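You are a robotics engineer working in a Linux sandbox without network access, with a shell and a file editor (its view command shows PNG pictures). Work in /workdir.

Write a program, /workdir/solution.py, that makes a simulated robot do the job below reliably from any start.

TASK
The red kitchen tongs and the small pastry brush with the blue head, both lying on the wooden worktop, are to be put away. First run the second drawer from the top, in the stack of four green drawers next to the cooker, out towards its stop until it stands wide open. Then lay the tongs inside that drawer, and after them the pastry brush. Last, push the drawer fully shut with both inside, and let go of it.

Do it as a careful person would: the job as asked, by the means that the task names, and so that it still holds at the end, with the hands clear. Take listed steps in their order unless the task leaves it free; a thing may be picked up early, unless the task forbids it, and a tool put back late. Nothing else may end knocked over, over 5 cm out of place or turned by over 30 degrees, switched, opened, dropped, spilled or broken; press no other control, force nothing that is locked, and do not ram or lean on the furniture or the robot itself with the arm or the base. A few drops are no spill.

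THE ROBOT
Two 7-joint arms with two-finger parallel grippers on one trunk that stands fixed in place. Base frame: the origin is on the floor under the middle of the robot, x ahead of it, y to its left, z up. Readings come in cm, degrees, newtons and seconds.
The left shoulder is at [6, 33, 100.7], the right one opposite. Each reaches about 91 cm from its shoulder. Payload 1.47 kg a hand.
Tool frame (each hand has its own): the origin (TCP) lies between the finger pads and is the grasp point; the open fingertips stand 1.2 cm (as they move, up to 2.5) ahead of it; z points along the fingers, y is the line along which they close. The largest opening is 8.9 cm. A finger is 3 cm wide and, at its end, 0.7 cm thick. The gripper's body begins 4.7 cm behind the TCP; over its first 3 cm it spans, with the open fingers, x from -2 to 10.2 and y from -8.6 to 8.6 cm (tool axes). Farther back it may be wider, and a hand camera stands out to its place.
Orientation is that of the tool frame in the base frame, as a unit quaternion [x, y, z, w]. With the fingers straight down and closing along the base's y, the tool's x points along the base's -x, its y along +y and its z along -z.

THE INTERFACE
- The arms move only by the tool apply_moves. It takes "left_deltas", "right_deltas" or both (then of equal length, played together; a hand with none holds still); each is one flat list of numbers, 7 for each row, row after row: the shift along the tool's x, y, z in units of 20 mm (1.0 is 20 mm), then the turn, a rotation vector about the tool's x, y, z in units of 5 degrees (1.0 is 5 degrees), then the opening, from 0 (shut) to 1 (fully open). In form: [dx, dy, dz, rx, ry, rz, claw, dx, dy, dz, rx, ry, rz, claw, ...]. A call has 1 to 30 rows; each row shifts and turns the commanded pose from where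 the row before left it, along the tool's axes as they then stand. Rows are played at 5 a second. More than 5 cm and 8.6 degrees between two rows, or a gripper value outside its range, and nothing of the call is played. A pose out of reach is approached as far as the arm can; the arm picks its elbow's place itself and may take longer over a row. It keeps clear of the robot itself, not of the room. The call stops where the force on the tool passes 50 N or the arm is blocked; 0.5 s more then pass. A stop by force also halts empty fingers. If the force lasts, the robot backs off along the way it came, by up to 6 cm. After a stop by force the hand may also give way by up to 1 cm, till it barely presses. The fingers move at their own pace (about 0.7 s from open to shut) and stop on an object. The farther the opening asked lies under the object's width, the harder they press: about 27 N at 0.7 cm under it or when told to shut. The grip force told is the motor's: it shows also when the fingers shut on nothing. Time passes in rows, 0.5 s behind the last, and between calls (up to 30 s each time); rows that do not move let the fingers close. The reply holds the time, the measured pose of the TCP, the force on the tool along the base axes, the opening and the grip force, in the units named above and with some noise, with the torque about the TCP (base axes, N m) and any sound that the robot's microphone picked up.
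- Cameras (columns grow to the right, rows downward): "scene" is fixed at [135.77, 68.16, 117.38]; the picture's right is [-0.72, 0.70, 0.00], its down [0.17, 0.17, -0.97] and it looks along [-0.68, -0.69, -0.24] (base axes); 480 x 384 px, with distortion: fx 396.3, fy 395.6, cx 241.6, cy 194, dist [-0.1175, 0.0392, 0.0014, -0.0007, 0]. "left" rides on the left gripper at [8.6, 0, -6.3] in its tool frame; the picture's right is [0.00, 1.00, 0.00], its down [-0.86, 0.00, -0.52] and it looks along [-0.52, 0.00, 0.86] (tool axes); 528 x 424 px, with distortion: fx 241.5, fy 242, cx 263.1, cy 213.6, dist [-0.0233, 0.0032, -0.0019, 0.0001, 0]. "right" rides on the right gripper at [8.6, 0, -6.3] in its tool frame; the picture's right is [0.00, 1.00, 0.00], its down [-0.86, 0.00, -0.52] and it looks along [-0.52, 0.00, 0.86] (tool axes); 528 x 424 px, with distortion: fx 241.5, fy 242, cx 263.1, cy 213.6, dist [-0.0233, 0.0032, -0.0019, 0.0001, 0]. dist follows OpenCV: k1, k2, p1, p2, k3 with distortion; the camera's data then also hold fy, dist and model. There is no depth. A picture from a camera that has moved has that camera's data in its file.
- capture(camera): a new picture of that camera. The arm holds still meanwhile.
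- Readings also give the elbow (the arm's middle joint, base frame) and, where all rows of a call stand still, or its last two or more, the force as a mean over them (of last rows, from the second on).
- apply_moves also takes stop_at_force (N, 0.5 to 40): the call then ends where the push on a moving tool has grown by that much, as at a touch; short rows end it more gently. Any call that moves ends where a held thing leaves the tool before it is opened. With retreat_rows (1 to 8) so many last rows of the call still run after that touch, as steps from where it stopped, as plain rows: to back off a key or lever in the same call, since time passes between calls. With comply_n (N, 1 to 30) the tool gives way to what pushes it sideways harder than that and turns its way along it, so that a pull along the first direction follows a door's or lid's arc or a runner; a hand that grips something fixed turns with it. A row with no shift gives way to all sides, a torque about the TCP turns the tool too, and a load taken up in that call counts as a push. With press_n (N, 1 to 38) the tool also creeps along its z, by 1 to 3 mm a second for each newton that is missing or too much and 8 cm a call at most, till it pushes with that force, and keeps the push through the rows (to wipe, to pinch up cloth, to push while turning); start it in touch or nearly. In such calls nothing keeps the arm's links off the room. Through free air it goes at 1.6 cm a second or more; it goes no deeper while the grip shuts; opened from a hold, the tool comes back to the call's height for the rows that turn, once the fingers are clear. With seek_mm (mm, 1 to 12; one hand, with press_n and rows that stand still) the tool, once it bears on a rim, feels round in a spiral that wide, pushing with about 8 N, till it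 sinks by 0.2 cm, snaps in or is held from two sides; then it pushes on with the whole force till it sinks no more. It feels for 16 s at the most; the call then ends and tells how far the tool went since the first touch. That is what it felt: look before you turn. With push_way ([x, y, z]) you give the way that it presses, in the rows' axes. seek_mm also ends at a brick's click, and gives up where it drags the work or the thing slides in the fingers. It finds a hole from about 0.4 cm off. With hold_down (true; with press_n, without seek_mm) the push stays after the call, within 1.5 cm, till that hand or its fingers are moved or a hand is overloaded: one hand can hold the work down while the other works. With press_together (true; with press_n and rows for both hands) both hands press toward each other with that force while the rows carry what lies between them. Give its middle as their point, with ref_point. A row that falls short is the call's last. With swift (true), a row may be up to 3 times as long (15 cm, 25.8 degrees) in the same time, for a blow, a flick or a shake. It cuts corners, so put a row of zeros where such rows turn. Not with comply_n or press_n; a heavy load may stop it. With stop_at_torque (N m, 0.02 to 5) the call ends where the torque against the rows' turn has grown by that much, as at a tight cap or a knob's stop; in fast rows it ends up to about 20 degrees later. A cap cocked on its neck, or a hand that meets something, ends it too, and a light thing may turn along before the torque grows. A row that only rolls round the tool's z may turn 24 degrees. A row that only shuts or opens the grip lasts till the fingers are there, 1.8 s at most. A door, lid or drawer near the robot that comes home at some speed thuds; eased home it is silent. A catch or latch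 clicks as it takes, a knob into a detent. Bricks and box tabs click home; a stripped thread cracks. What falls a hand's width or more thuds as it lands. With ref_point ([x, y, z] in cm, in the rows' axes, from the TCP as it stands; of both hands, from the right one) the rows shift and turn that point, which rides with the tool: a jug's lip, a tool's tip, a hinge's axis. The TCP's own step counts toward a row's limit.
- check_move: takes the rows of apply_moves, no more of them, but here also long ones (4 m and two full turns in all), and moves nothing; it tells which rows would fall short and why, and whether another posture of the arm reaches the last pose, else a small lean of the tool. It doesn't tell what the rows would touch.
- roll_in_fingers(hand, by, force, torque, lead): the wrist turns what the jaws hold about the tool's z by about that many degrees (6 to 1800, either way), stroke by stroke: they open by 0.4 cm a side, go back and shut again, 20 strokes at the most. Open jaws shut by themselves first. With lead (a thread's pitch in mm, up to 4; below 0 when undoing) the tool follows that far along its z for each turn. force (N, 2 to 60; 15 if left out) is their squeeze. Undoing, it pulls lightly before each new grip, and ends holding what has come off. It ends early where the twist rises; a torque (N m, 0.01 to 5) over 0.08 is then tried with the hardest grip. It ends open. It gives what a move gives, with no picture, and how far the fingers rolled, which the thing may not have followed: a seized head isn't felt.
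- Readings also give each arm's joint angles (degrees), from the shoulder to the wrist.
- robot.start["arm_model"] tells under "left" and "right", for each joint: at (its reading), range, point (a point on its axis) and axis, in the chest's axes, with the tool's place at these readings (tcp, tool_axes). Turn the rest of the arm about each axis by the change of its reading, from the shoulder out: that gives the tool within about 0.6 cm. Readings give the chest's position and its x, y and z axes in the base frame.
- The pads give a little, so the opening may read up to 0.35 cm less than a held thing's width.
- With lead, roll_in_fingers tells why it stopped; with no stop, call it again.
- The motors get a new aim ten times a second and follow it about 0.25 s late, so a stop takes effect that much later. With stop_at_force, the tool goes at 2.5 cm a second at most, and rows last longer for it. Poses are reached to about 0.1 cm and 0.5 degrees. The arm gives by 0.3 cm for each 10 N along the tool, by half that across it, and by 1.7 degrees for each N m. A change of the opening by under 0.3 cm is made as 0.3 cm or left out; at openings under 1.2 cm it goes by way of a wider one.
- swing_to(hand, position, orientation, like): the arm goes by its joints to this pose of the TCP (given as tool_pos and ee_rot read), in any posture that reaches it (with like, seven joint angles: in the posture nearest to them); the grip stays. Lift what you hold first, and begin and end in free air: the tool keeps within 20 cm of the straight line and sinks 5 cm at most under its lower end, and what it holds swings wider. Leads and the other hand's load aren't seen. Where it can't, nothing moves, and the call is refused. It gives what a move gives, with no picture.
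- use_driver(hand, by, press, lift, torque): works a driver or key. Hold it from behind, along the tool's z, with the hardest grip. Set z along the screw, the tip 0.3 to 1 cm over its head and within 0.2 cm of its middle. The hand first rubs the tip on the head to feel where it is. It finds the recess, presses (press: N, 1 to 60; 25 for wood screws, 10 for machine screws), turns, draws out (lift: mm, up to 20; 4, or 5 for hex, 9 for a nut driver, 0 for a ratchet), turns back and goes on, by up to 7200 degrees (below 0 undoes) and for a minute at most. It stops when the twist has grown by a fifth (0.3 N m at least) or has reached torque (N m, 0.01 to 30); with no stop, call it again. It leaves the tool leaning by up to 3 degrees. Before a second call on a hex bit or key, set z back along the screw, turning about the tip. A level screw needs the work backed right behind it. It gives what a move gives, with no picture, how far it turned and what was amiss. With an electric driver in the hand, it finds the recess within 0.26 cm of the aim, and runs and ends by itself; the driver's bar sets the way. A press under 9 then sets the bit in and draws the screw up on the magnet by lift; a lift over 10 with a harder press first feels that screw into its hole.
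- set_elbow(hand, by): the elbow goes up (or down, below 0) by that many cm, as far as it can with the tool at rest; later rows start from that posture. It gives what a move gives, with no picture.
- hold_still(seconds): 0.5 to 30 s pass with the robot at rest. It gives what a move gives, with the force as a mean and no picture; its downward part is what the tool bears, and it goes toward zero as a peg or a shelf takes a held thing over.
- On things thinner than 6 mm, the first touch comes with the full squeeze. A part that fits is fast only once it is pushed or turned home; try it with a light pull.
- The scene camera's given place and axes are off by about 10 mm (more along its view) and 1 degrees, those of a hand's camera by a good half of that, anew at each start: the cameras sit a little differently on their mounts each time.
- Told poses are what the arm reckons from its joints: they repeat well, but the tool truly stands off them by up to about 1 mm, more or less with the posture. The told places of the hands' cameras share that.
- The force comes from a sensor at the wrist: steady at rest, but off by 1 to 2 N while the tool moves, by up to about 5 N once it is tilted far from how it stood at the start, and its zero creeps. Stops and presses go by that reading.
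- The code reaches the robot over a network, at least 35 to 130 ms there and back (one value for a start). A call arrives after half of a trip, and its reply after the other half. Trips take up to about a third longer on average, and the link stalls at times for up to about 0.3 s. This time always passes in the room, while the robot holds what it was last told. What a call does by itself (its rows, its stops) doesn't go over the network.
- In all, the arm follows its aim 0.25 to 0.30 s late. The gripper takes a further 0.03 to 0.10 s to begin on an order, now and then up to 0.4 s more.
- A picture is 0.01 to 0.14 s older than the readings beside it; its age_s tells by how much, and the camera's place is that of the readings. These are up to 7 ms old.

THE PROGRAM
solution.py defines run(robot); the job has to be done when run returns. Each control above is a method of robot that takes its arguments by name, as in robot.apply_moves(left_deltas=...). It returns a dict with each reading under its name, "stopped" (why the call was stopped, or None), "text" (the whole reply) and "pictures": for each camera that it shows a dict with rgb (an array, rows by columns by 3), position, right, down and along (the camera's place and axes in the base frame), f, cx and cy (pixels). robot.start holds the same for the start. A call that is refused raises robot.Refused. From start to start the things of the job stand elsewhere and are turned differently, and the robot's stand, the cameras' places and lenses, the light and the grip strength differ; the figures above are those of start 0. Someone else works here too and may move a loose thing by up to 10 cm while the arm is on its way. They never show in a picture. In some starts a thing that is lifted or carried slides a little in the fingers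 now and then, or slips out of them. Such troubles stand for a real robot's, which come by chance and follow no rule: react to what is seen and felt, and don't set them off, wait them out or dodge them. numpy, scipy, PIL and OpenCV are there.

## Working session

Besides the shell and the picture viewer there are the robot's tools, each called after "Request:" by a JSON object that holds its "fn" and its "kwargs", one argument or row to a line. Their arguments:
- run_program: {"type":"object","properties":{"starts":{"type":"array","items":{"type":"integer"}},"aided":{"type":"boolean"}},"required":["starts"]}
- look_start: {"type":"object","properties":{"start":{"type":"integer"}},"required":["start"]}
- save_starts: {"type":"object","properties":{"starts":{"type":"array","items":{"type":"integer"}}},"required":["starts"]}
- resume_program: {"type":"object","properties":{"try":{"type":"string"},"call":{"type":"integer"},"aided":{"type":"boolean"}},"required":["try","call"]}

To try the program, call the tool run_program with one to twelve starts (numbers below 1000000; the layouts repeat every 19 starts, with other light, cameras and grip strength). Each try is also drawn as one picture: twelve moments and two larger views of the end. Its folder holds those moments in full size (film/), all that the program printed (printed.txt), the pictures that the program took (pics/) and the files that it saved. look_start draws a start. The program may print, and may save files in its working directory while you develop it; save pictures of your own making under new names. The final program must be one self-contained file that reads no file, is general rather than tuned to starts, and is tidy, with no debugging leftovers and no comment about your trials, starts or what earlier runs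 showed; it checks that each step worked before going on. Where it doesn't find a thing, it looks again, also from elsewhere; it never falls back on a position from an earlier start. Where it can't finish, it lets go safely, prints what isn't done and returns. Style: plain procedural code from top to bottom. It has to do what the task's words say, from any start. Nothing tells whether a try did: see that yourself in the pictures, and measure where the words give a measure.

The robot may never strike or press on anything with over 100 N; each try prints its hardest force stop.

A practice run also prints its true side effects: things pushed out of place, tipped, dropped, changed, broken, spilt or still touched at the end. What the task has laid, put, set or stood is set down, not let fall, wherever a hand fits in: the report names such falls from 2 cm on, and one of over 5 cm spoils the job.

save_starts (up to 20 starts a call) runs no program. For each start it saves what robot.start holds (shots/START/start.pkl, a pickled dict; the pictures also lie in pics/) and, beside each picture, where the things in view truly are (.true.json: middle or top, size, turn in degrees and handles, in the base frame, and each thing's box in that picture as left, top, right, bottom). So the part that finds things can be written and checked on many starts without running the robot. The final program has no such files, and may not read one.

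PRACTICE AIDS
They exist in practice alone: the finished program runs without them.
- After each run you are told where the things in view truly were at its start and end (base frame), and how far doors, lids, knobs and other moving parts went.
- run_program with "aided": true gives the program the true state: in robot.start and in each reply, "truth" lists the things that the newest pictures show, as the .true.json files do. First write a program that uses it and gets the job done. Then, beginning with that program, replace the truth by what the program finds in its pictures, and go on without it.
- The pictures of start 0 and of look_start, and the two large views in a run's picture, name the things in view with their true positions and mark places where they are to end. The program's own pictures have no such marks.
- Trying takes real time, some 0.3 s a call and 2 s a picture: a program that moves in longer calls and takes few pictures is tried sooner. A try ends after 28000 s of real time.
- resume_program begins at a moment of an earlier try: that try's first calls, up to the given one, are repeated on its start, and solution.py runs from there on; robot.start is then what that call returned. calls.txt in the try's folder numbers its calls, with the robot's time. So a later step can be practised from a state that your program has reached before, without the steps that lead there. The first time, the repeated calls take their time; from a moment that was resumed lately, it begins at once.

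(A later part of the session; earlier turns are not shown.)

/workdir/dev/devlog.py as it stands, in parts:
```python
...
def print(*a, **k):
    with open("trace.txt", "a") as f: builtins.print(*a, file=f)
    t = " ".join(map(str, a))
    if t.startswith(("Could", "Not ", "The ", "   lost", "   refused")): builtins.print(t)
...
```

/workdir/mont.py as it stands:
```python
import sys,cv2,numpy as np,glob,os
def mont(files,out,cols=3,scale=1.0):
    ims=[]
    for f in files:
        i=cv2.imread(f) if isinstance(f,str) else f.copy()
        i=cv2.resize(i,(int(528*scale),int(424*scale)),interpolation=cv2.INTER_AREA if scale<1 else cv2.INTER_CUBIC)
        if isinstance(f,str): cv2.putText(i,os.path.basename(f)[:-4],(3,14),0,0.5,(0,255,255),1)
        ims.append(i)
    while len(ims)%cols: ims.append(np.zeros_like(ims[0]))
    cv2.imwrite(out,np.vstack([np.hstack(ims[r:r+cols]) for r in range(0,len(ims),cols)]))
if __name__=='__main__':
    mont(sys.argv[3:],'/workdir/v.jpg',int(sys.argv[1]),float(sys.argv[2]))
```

View /workdir/v.jpg

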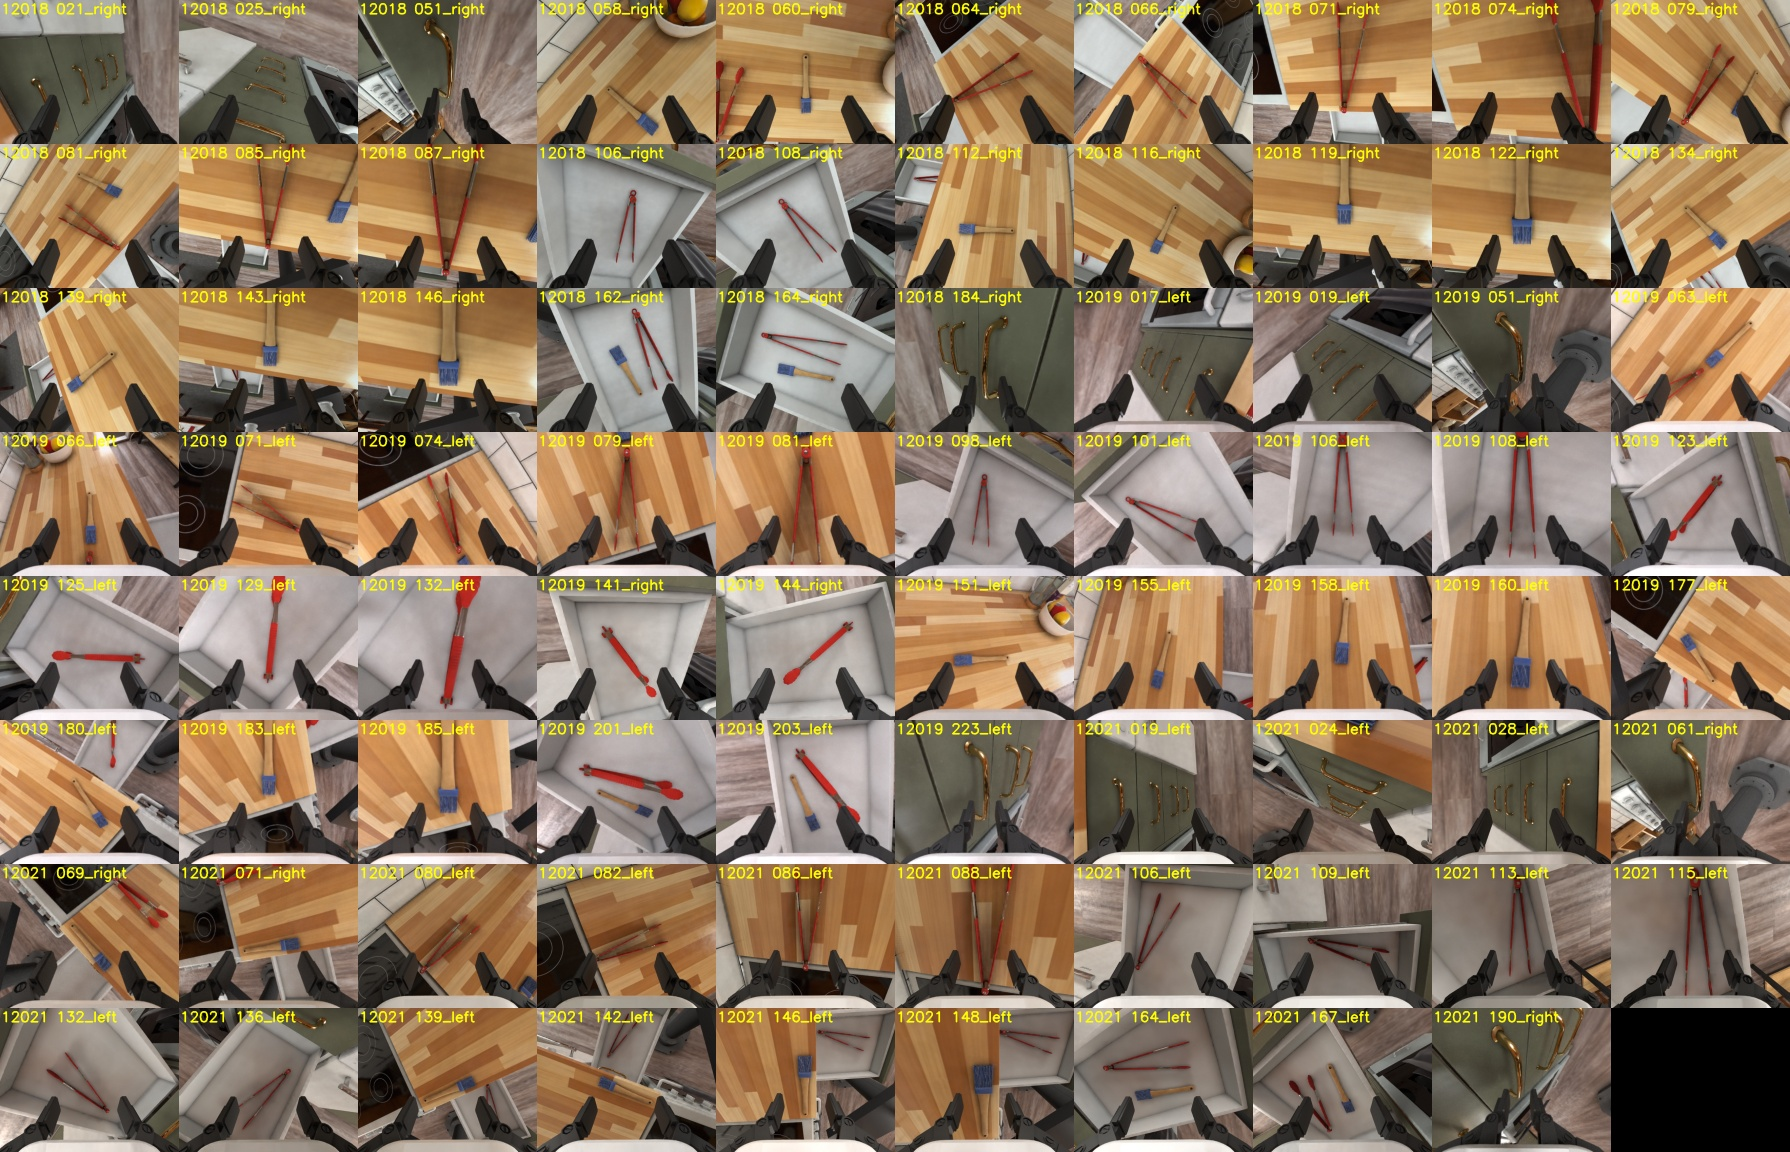

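```bash
cd /workdir && sed -n 1225,1357p solution.py; sed -n 88,135p runs/026_start12019/calls.txt | tr '\n' ';'; python - <<'E'
import glob,os,cv2
from mont import mont
ims=[]
for d in ['runs/025_start12009','runs/025_start12011','runs/025_start12012','runs/025_start12014','runs/025_start12016']:
    pics=sorted(glob.glob(d+'/pics/*.png'))
    for p in pics[15:-1]:
        i=cv2.imread(p); i=cv2.resize(i,(528,424)); cv2.putText(i,d[-5:]+' '+os.path.basename(p)[:-4],(3,40),0,1.4,(0,255,255),3); ims.append(i)
print(len(ims))
mont(ims,'/workdir/v.jpg',11,0.32)
E
```

```text
                if score > 0.75:
                    other_thing(thing).pose = pose
                return
    raise Failure(f"the {thing.name} could not be found")


def lies_as_planned(job, thing):
    """Look again from where the hand is; correct the thing's pose and tell if the plan holds."""
    views = [take_view(job.hand)]
    pose, score = refine(views, thing.marks, thing.pose[None], sliding(0.5, 2))
    rival, rival_score = spot_thing(views, thing)
    if rival_score > 1.2 * score or score < 0.3:
        thing.pose = rival if rival_score > 0.3 else thing.pose
        return False
    thing.pose = pose
    cm, degrees = apart(job.source @ job.before, pose @ job.before)
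    return cm < 2.0 and degrees < 7


def pick_up(job, thing):
    """Go down on the thing, feel its support and grip it; False if that did not work."""
    hand = job.hand
    travel(hand, job.track[0])
    set_opening(hand, job.opening)
    if not lies_as_planned(job, thing):
        return False
    if move(hand, [shift(z=4) @ thing.pose @ job.before], 8) and lies_as_planned(job, thing):
        grasp = thing.pose @ job.before
        if move(hand, [shift(z=3.5) @ grasp, shift(z=1) @ grasp], 5, 0.5):
            move(hand, [shift(z=-job.spare - 0.9) @ grasp], 4, 0.15)
        early = S.aim[hand][2, 3] + job.spare - grasp[2, 3]
        if early < 1.6:
            move(hand, [shift(z=job.spare) @ S.aim[hand]], 20)
            set_opening(hand, 0.0)
            ridden_up = (tool_of(hand) - S.aim[hand])[2, 3] > 0.4
            if holds(hand, job.widths) and not ridden_up:
                return True
            set_opening(hand, job.opening)
    back_off(hand)
    return False


def back_off(hand):
    move(hand, [shift(z=4) @ S.aim[hand], hover_over(S.aim[hand])], 15)


def set_down(hand, goal):
    """Lower the load until its support bears it; tell how far above the goal that was."""
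    if move(hand, [shift(z=1.5) @ goal], 7):
        move(hand, [shift(z=-4.5) @ goal], 5, 0.15)
    return S.aim[hand][2, 3] - goal[2, 3]


def carry(job, thing):
    """Take the gripped thing to its target and let go; if that is blocked, back (then False)."""
    hand, route, taken_at = job.hand, job.route, S.aim[job.hand]
    lifted = shift(z=route[0, 2, 3] - taken_at[2, 3]) @ taken_at
    move(hand, [lifted], 15)
    arrived = holds(hand, job.widths) and move(hand, route[1:-1])
    if arrived and holds(hand, job.widths):
        arrived = set_down(hand, route[-1]) < 2.0
    thing.fell = not holds(hand, job.widths)
    if thing.fell:
        print(f"The {thing.name} slipped out of the fingers; looking where it lies.")
        last = S.aim[hand] @ inverse(job.after)
        level = WORKTOP_Z if on_worktop(last[None, :3, 3], 0)[0] else DRAWER_FLOOR_Z
        thing.pose = flat_pose(*last[:2, 3], level, heading_of(last))
    elif arrived:
        thing.pose = job.target
    else:
        print(f"The way was blocked; laying the {thing.name} back.")
        passed = route[1:apart(route, S.aim[hand])[0].argmin()]
        move(hand, [*passed[::-1], lifted, shift(z=1.5) @ taken_at], 20)
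        set_down(hand, taken_at)
    set_opening(hand, job.opening)
    back_off(hand)
    return arrived or thing.fell


def put_away(thing):
    """Lay the thing in the drawer; if it falls in, lay it anew where it is easy to get at."""
    for _ in range(14):
        find_thing(thing)
        outline = place(thing.pose, thing.outline)
        inside = in_drawer(outline, -1).all() and outline[:, 2].max() < DRAWER_RIM_Z
        under_worktop = on_worktop(outline, -1).any()
        if inside and (under_worktop or not thing.fell):
            return
        job, thing.fell = plan_job(thing), False
        if inside and (job is None or job.cost > 5):
            return
        if job and pick_up(job, thing) and not carry(job, thing):
            see_drawer()
            find_thing(other_thing(thing))
    raise Failure(f"the {thing.name} could not be laid in the drawer")


def let_go():
    """Leave whatever is held on its support and bring the working arm to rest."""
    hand = S.busy
    if hand is None:
        return
    if S.opening[hand] == 0:
        move(hand, [shift(z=-35) @ S.aim[hand]], 5)
        set_opening(hand, min(width_of(hand) + 3, FULL_OPENING))
        move(hand, [S.aim[hand] @ shift(z=-5)])
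    rest(hand)


def run(robot):
    """Do the steps in their order; after a setback, clear the hands and take that step up again."""
    steps = [("find the drawers", find_kitchen),
             ("open the second drawer", open_drawer),
             ("find the pastry brush", lambda: find_thing(BRUSH)),
             ("lay the tongs in it", lambda: put_away(TONGS)),
             ("lay the pastry brush in it", lambda: put_away(BRUSH)),
             ("push the drawer shut", shut_drawer)]
    begin(robot)
    for _ in range(3):
        try:
            while steps:
                steps[0][1]()
                steps.pop(0)
        except (Failure, robot.Refused) as trouble:
            print(f"Could not {steps[0][0]}: {trouble}.")
        try:
            let_go()
        except (Failure, robot.Refused) as trouble:
            print(f"The arm stays where it is: {trouble}.")
        if not steps:
            print("The tongs and the pastry brush are in the drawer, and the drawer is shut.")
            return
    print("Not done:", ", ".join(name for name, _ in steps))
88 184.7 s apply_moves;89 187.3 s apply_moves;90 192.7 s apply_moves;91 196.1 s apply_moves;92 197.4 s apply_moves;93 202.4 s apply_moves;94 204.6 s swing_to;95 206.6 s swing_to;96 207.6 s apply_moves;97 207.7 s capture;98 209.7 s swing_to;99 209.7 s capture;100 214.1 s swing_to;101 215.8 s swing_to;102 216.9 s apply_moves;103 217.0 s capture;104 220.5 s apply_moves;105 220.6 s capture;106 225.6 s apply_moves;107 228.1 s swing_to;108 230.4 s swing_to;109 232.7 s swing_to;110 233.7 s apply_moves;111 236.3 s swing_to;112 239.0 s swing_to;113 239.0 s capture;114 240.7 s swing_to;115 242.2 s swing_to;116 242.5 s capture;117 245.8 s swing_to;118 248.4 s swing_to;119 250.5 s swing_to;120 253.3 s swing_to;121 255.5 s swing_to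;122 255.5 s capture;123 257.6 s swing_to;124 260.3 s swing_to;125 260.4 s capture;126 264.3 s swing_to;127 265.3 s apply_moves;128 265.4 s capture;129 268.8 s apply_moves;130 268.9 s capture;131 271.2 s apply_moves;132 274.6 s apply_moves;133 275.4 s apply_moves;134 277.1 s apply_moves;135 279.1 s apply_moves;93
```

View /workdir/v.jpg

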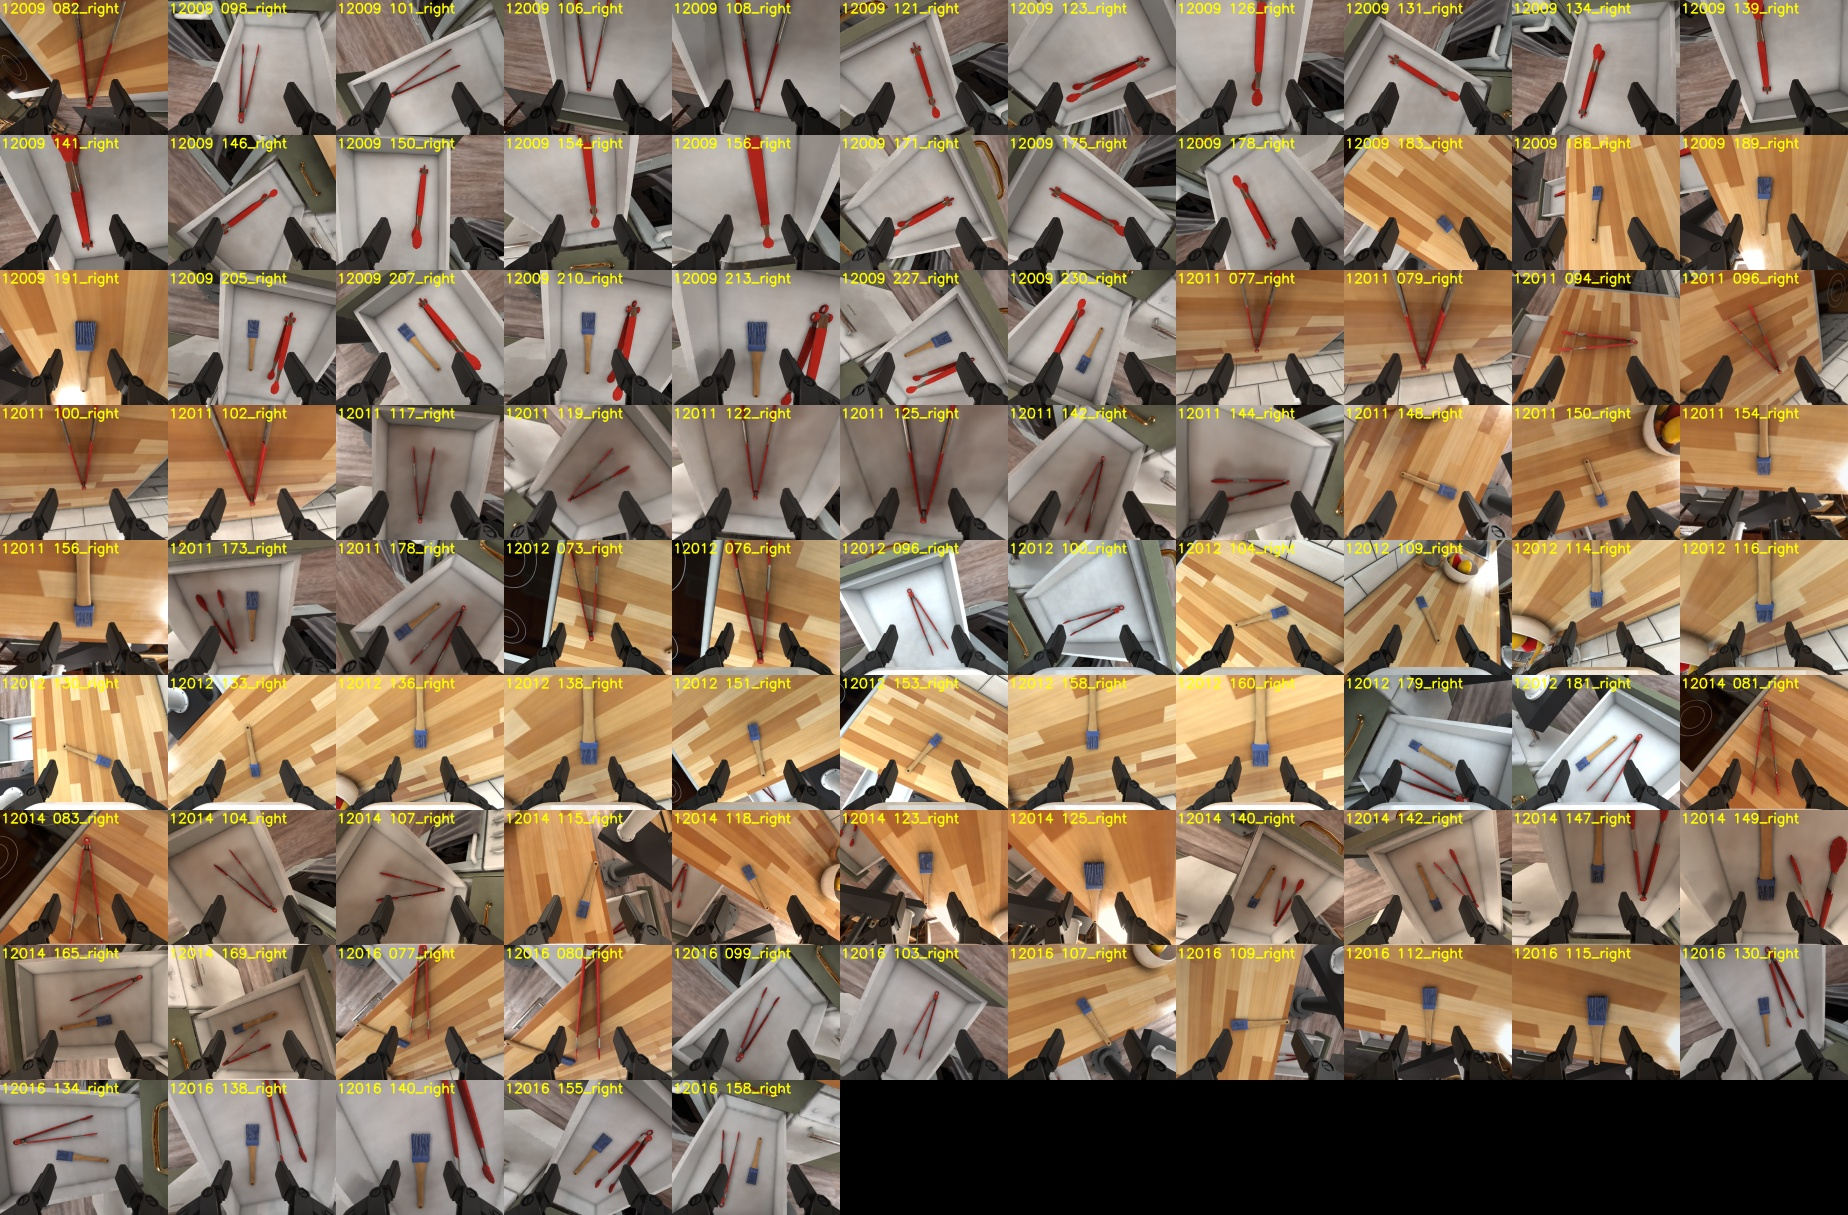

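```bash
cd /workdir && ls runs/025_start12009/pics | tr '\n' ' '; echo; awk '{ if ($4=="capture") {n++; printf "\n[%d] call %s %ss capture: ", n,$1,$2} else printf "%s ", substr($4,1,1)}' runs/025_start12009/calls.txt; echo; echo; ls runs/026_start12019/pics | tr '\n' ' '; awk '{ if ($4=="capture") {n++; printf "\n[%d] call %s %ss capture: ", n,$1,$2} else printf "%s ", substr($4,1,1)}' runs/026_start12019/calls.txt
```

```text
000_left.json 000_left.png 000_right.json 000_right.png 000_scene.json 000_scene.png 003_scene.json 003_scene.png 004_left.json 004_left.png 005_right.json 005_right.png 010_right.json 010_right.png 014_right.json 014_right.png 018_right.json 018_right.png 049_left.json 049_left.png 059_left.json 059_left.png 063_left.json 063_left.png 067_left.json 067_left.png 069_left.json 069_left.png 079_right.json 079_right.png 082_right.json 082_right.png 098_right.json 098_right.png 101_right.json 101_right.png 106_right.json 106_right.png 108_right.json 108_right.png 121_right.json 121_right.png 123_right.json 123_right.png 126_right.json 126_right.png 131_right.json 131_right.png 134_right.json 134_right.png 139_right.json 139_right.png 141_right.json 141_right.png 146_right.json 146_right.png 150_right.json 150_right.png 154_right.json 154_right.png 156_right.json 156_right.png 171_right.json 171_right.png 175_right.json 175_right.png 178_right.json 178_right.png 183_right.json 183_right.png 186_right.json 186_right.png 189_right.json 189_right.png 191_right.json 191_right.png 205_right.json 205_right.png 207_right.json 207_right.png 210_right.json 210_right.png 213_right.json 213_right.png 227_right.json 227_right.png 230_right.json 230_right.png 254_left.json 254_left.png 
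s s 
[1] call 3 4.2s capture: 
[2] call 4 4.4s capture: 
[3] call 5 4.6s capture: s s s 
[4] call 9 12.4s capture: s s 
[5] call 12 15.8s capture: s s 
[6] call 15 22.5s capture: s s s s s s s s a a a a a a a a a a a a a a a 
[7] call 39 75.2s capture: s s s s s s a 
[8] call 47 88.4s capture: s s 
[9] call 50 93.2s capture: s s 
[10] call 53 97.6s capture: s 
[11] call 55 99.7s capture: s s s s s s a 
[12] call 63 114.8s capture: a 
[13] call 65 118.7s capture: a a a a a a a a a s s a 
[14] call 78 161.9s capture: s s 
[15] call 81 165.7s capture: s s a 
[16] call 85 174.1s capture: a 
[17] call 87 177.8s capture: a a a a a a a s a 
[18] call 97 203.0s capture: s 
[19] call 99 205.7s capture: s a 
[20] call 102 211.1s capture: s s a 
[21] call 106 216.3s capture: s s 
[22] call 109 220.9s capture: s s a 
[23] call 113 227.8s capture: a 
[24] call 115 231.5s capture: a s a 
[25] call 119 239.9s capture: s s s 
[26] call 123 246.7s capture: s a 
[27] call 126 252.5s capture: a 
[28] call 128 256.3s capture: a a a a a a a a a a s a 
[29] call 141 294.6s capture: s s 
[30] call 144 299.0s capture: s s 
[31] call 147 305.2s capture: s s s 
[32] call 151 311.1s capture: s s 
[33] call 154 315.3s capture: s a 
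[34] call 157 321.0s capture: a 
[35] call 159 324.7s capture: a a a a a a a a a s a 
[36] call 171 368.7s capture: s 
[37] call 173 370.6s capture: s a 
[38] call 176 375.8s capture: a 
[39] call 178 379.5s capture: a a a a a a a a a a s a 
[40] call 191 414.7s capture: s s 
[41] call 194 421.7s capture: s s s s s s s a a a a a a a a a a a a a a 
[42] call 216 469.8s capture: s s s s s a 

000_left.json 000_left.png 000_right.json 000_right.png 000_scene.json 000_scene.png 004_scene.json 004_scene.png 005_left.json 005_left.png 006_right.json 006_right.png 010_left.json 010_left.png 013_left.json 013_left.png 017_left.json 017_left.png 019_left.json 019_left.png 051_right.json 051_right.png 063_left.json 063_left.png 066_left.json 066_left.png 071_left.json 071_left.png 074_left.json 074_left.png 079_left.json 079_left.png 081_left.json 081_left.png 098_left.json 098_left.png 101_left.json 101_left.png 106_left.json 106_left.png 108_left.json 108_left.png 123_left.json 123_left.png 125_left.json 125_left.png 129_left.json 129_left.png 132_left.json 132_left.png 141_right.json 141_right.png 144_right.json 144_right.png 151_left.json 151_left.png 155_left.json 155_left.png 158_left.json 158_left.png 160_left.json 160_left.png 177_left.json 177_left.png 180_left.json 180_left.png 183_left.json 183_left.png 185_left.json 185_left.png 201_left.json 201_left.png 203_left.json 203_left.png 223_left.json 223_left.png s s 
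[1] call 3 6.0s capture: 
[2] call 4 6.1s capture: 
[3] call 5 6.3s capture: s s 
[4] call 8 11.7s capture: s s 
[5] call 11 16.6s capture: s s 
[6] call 14 21.7s capture: s 
[7] call 16 23.8s capture: s s s s s s s s a a a a a a a a a a a a a a a 
[8] call 40 77.1s capture: s s s s a s s s 
[9] call 49 89.8s capture: s s 
[10] call 52 94.6s capture: s s s 
[11] call 56 100.7s capture: s 
[12] call 58 103.0s capture: s s a 
[13] call 62 111.5s capture: a 
[14] call 64 115.1s capture: a a a a a a a a a s a 
[15] call 76 164.7s capture: s s 
[16] call 79 167.8s capture: s s a 
[17] call 83 174.1s capture: a 
[18] call 85 177.6s capture: a a a a a a a a s s a 
[19] call 97 207.7s capture: s 
[20] call 99 209.7s capture: s s a 
[21] call 103 217.0s capture: a 
[22] call 105 220.6s capture: a s s s a s s 
[23] call 113 239.0s capture: s s 
[24] call 116 242.5s capture: s s s s s 
[25] call 122 255.5s capture: s s 
[26] call 125 260.4s capture: s a 
[27] call 128 265.4s capture: a 
[28] call 130 268.9s capture: a a a a a a a a a a s s a 
[29] call 144 308.6s capture: s s 
[30] call 147 314.4s capture: s a 
[31] call 150 319.1s capture: a 
[32] call 152 322.7s capture: a a a a a a a a a a a s a 
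[33] call 166 371.7s capture: s 
[34] call 168 373.4s capture: s s s a a a a a a a a a a a a a a 
[35] call 186 415.6s capture: s s s a 
```

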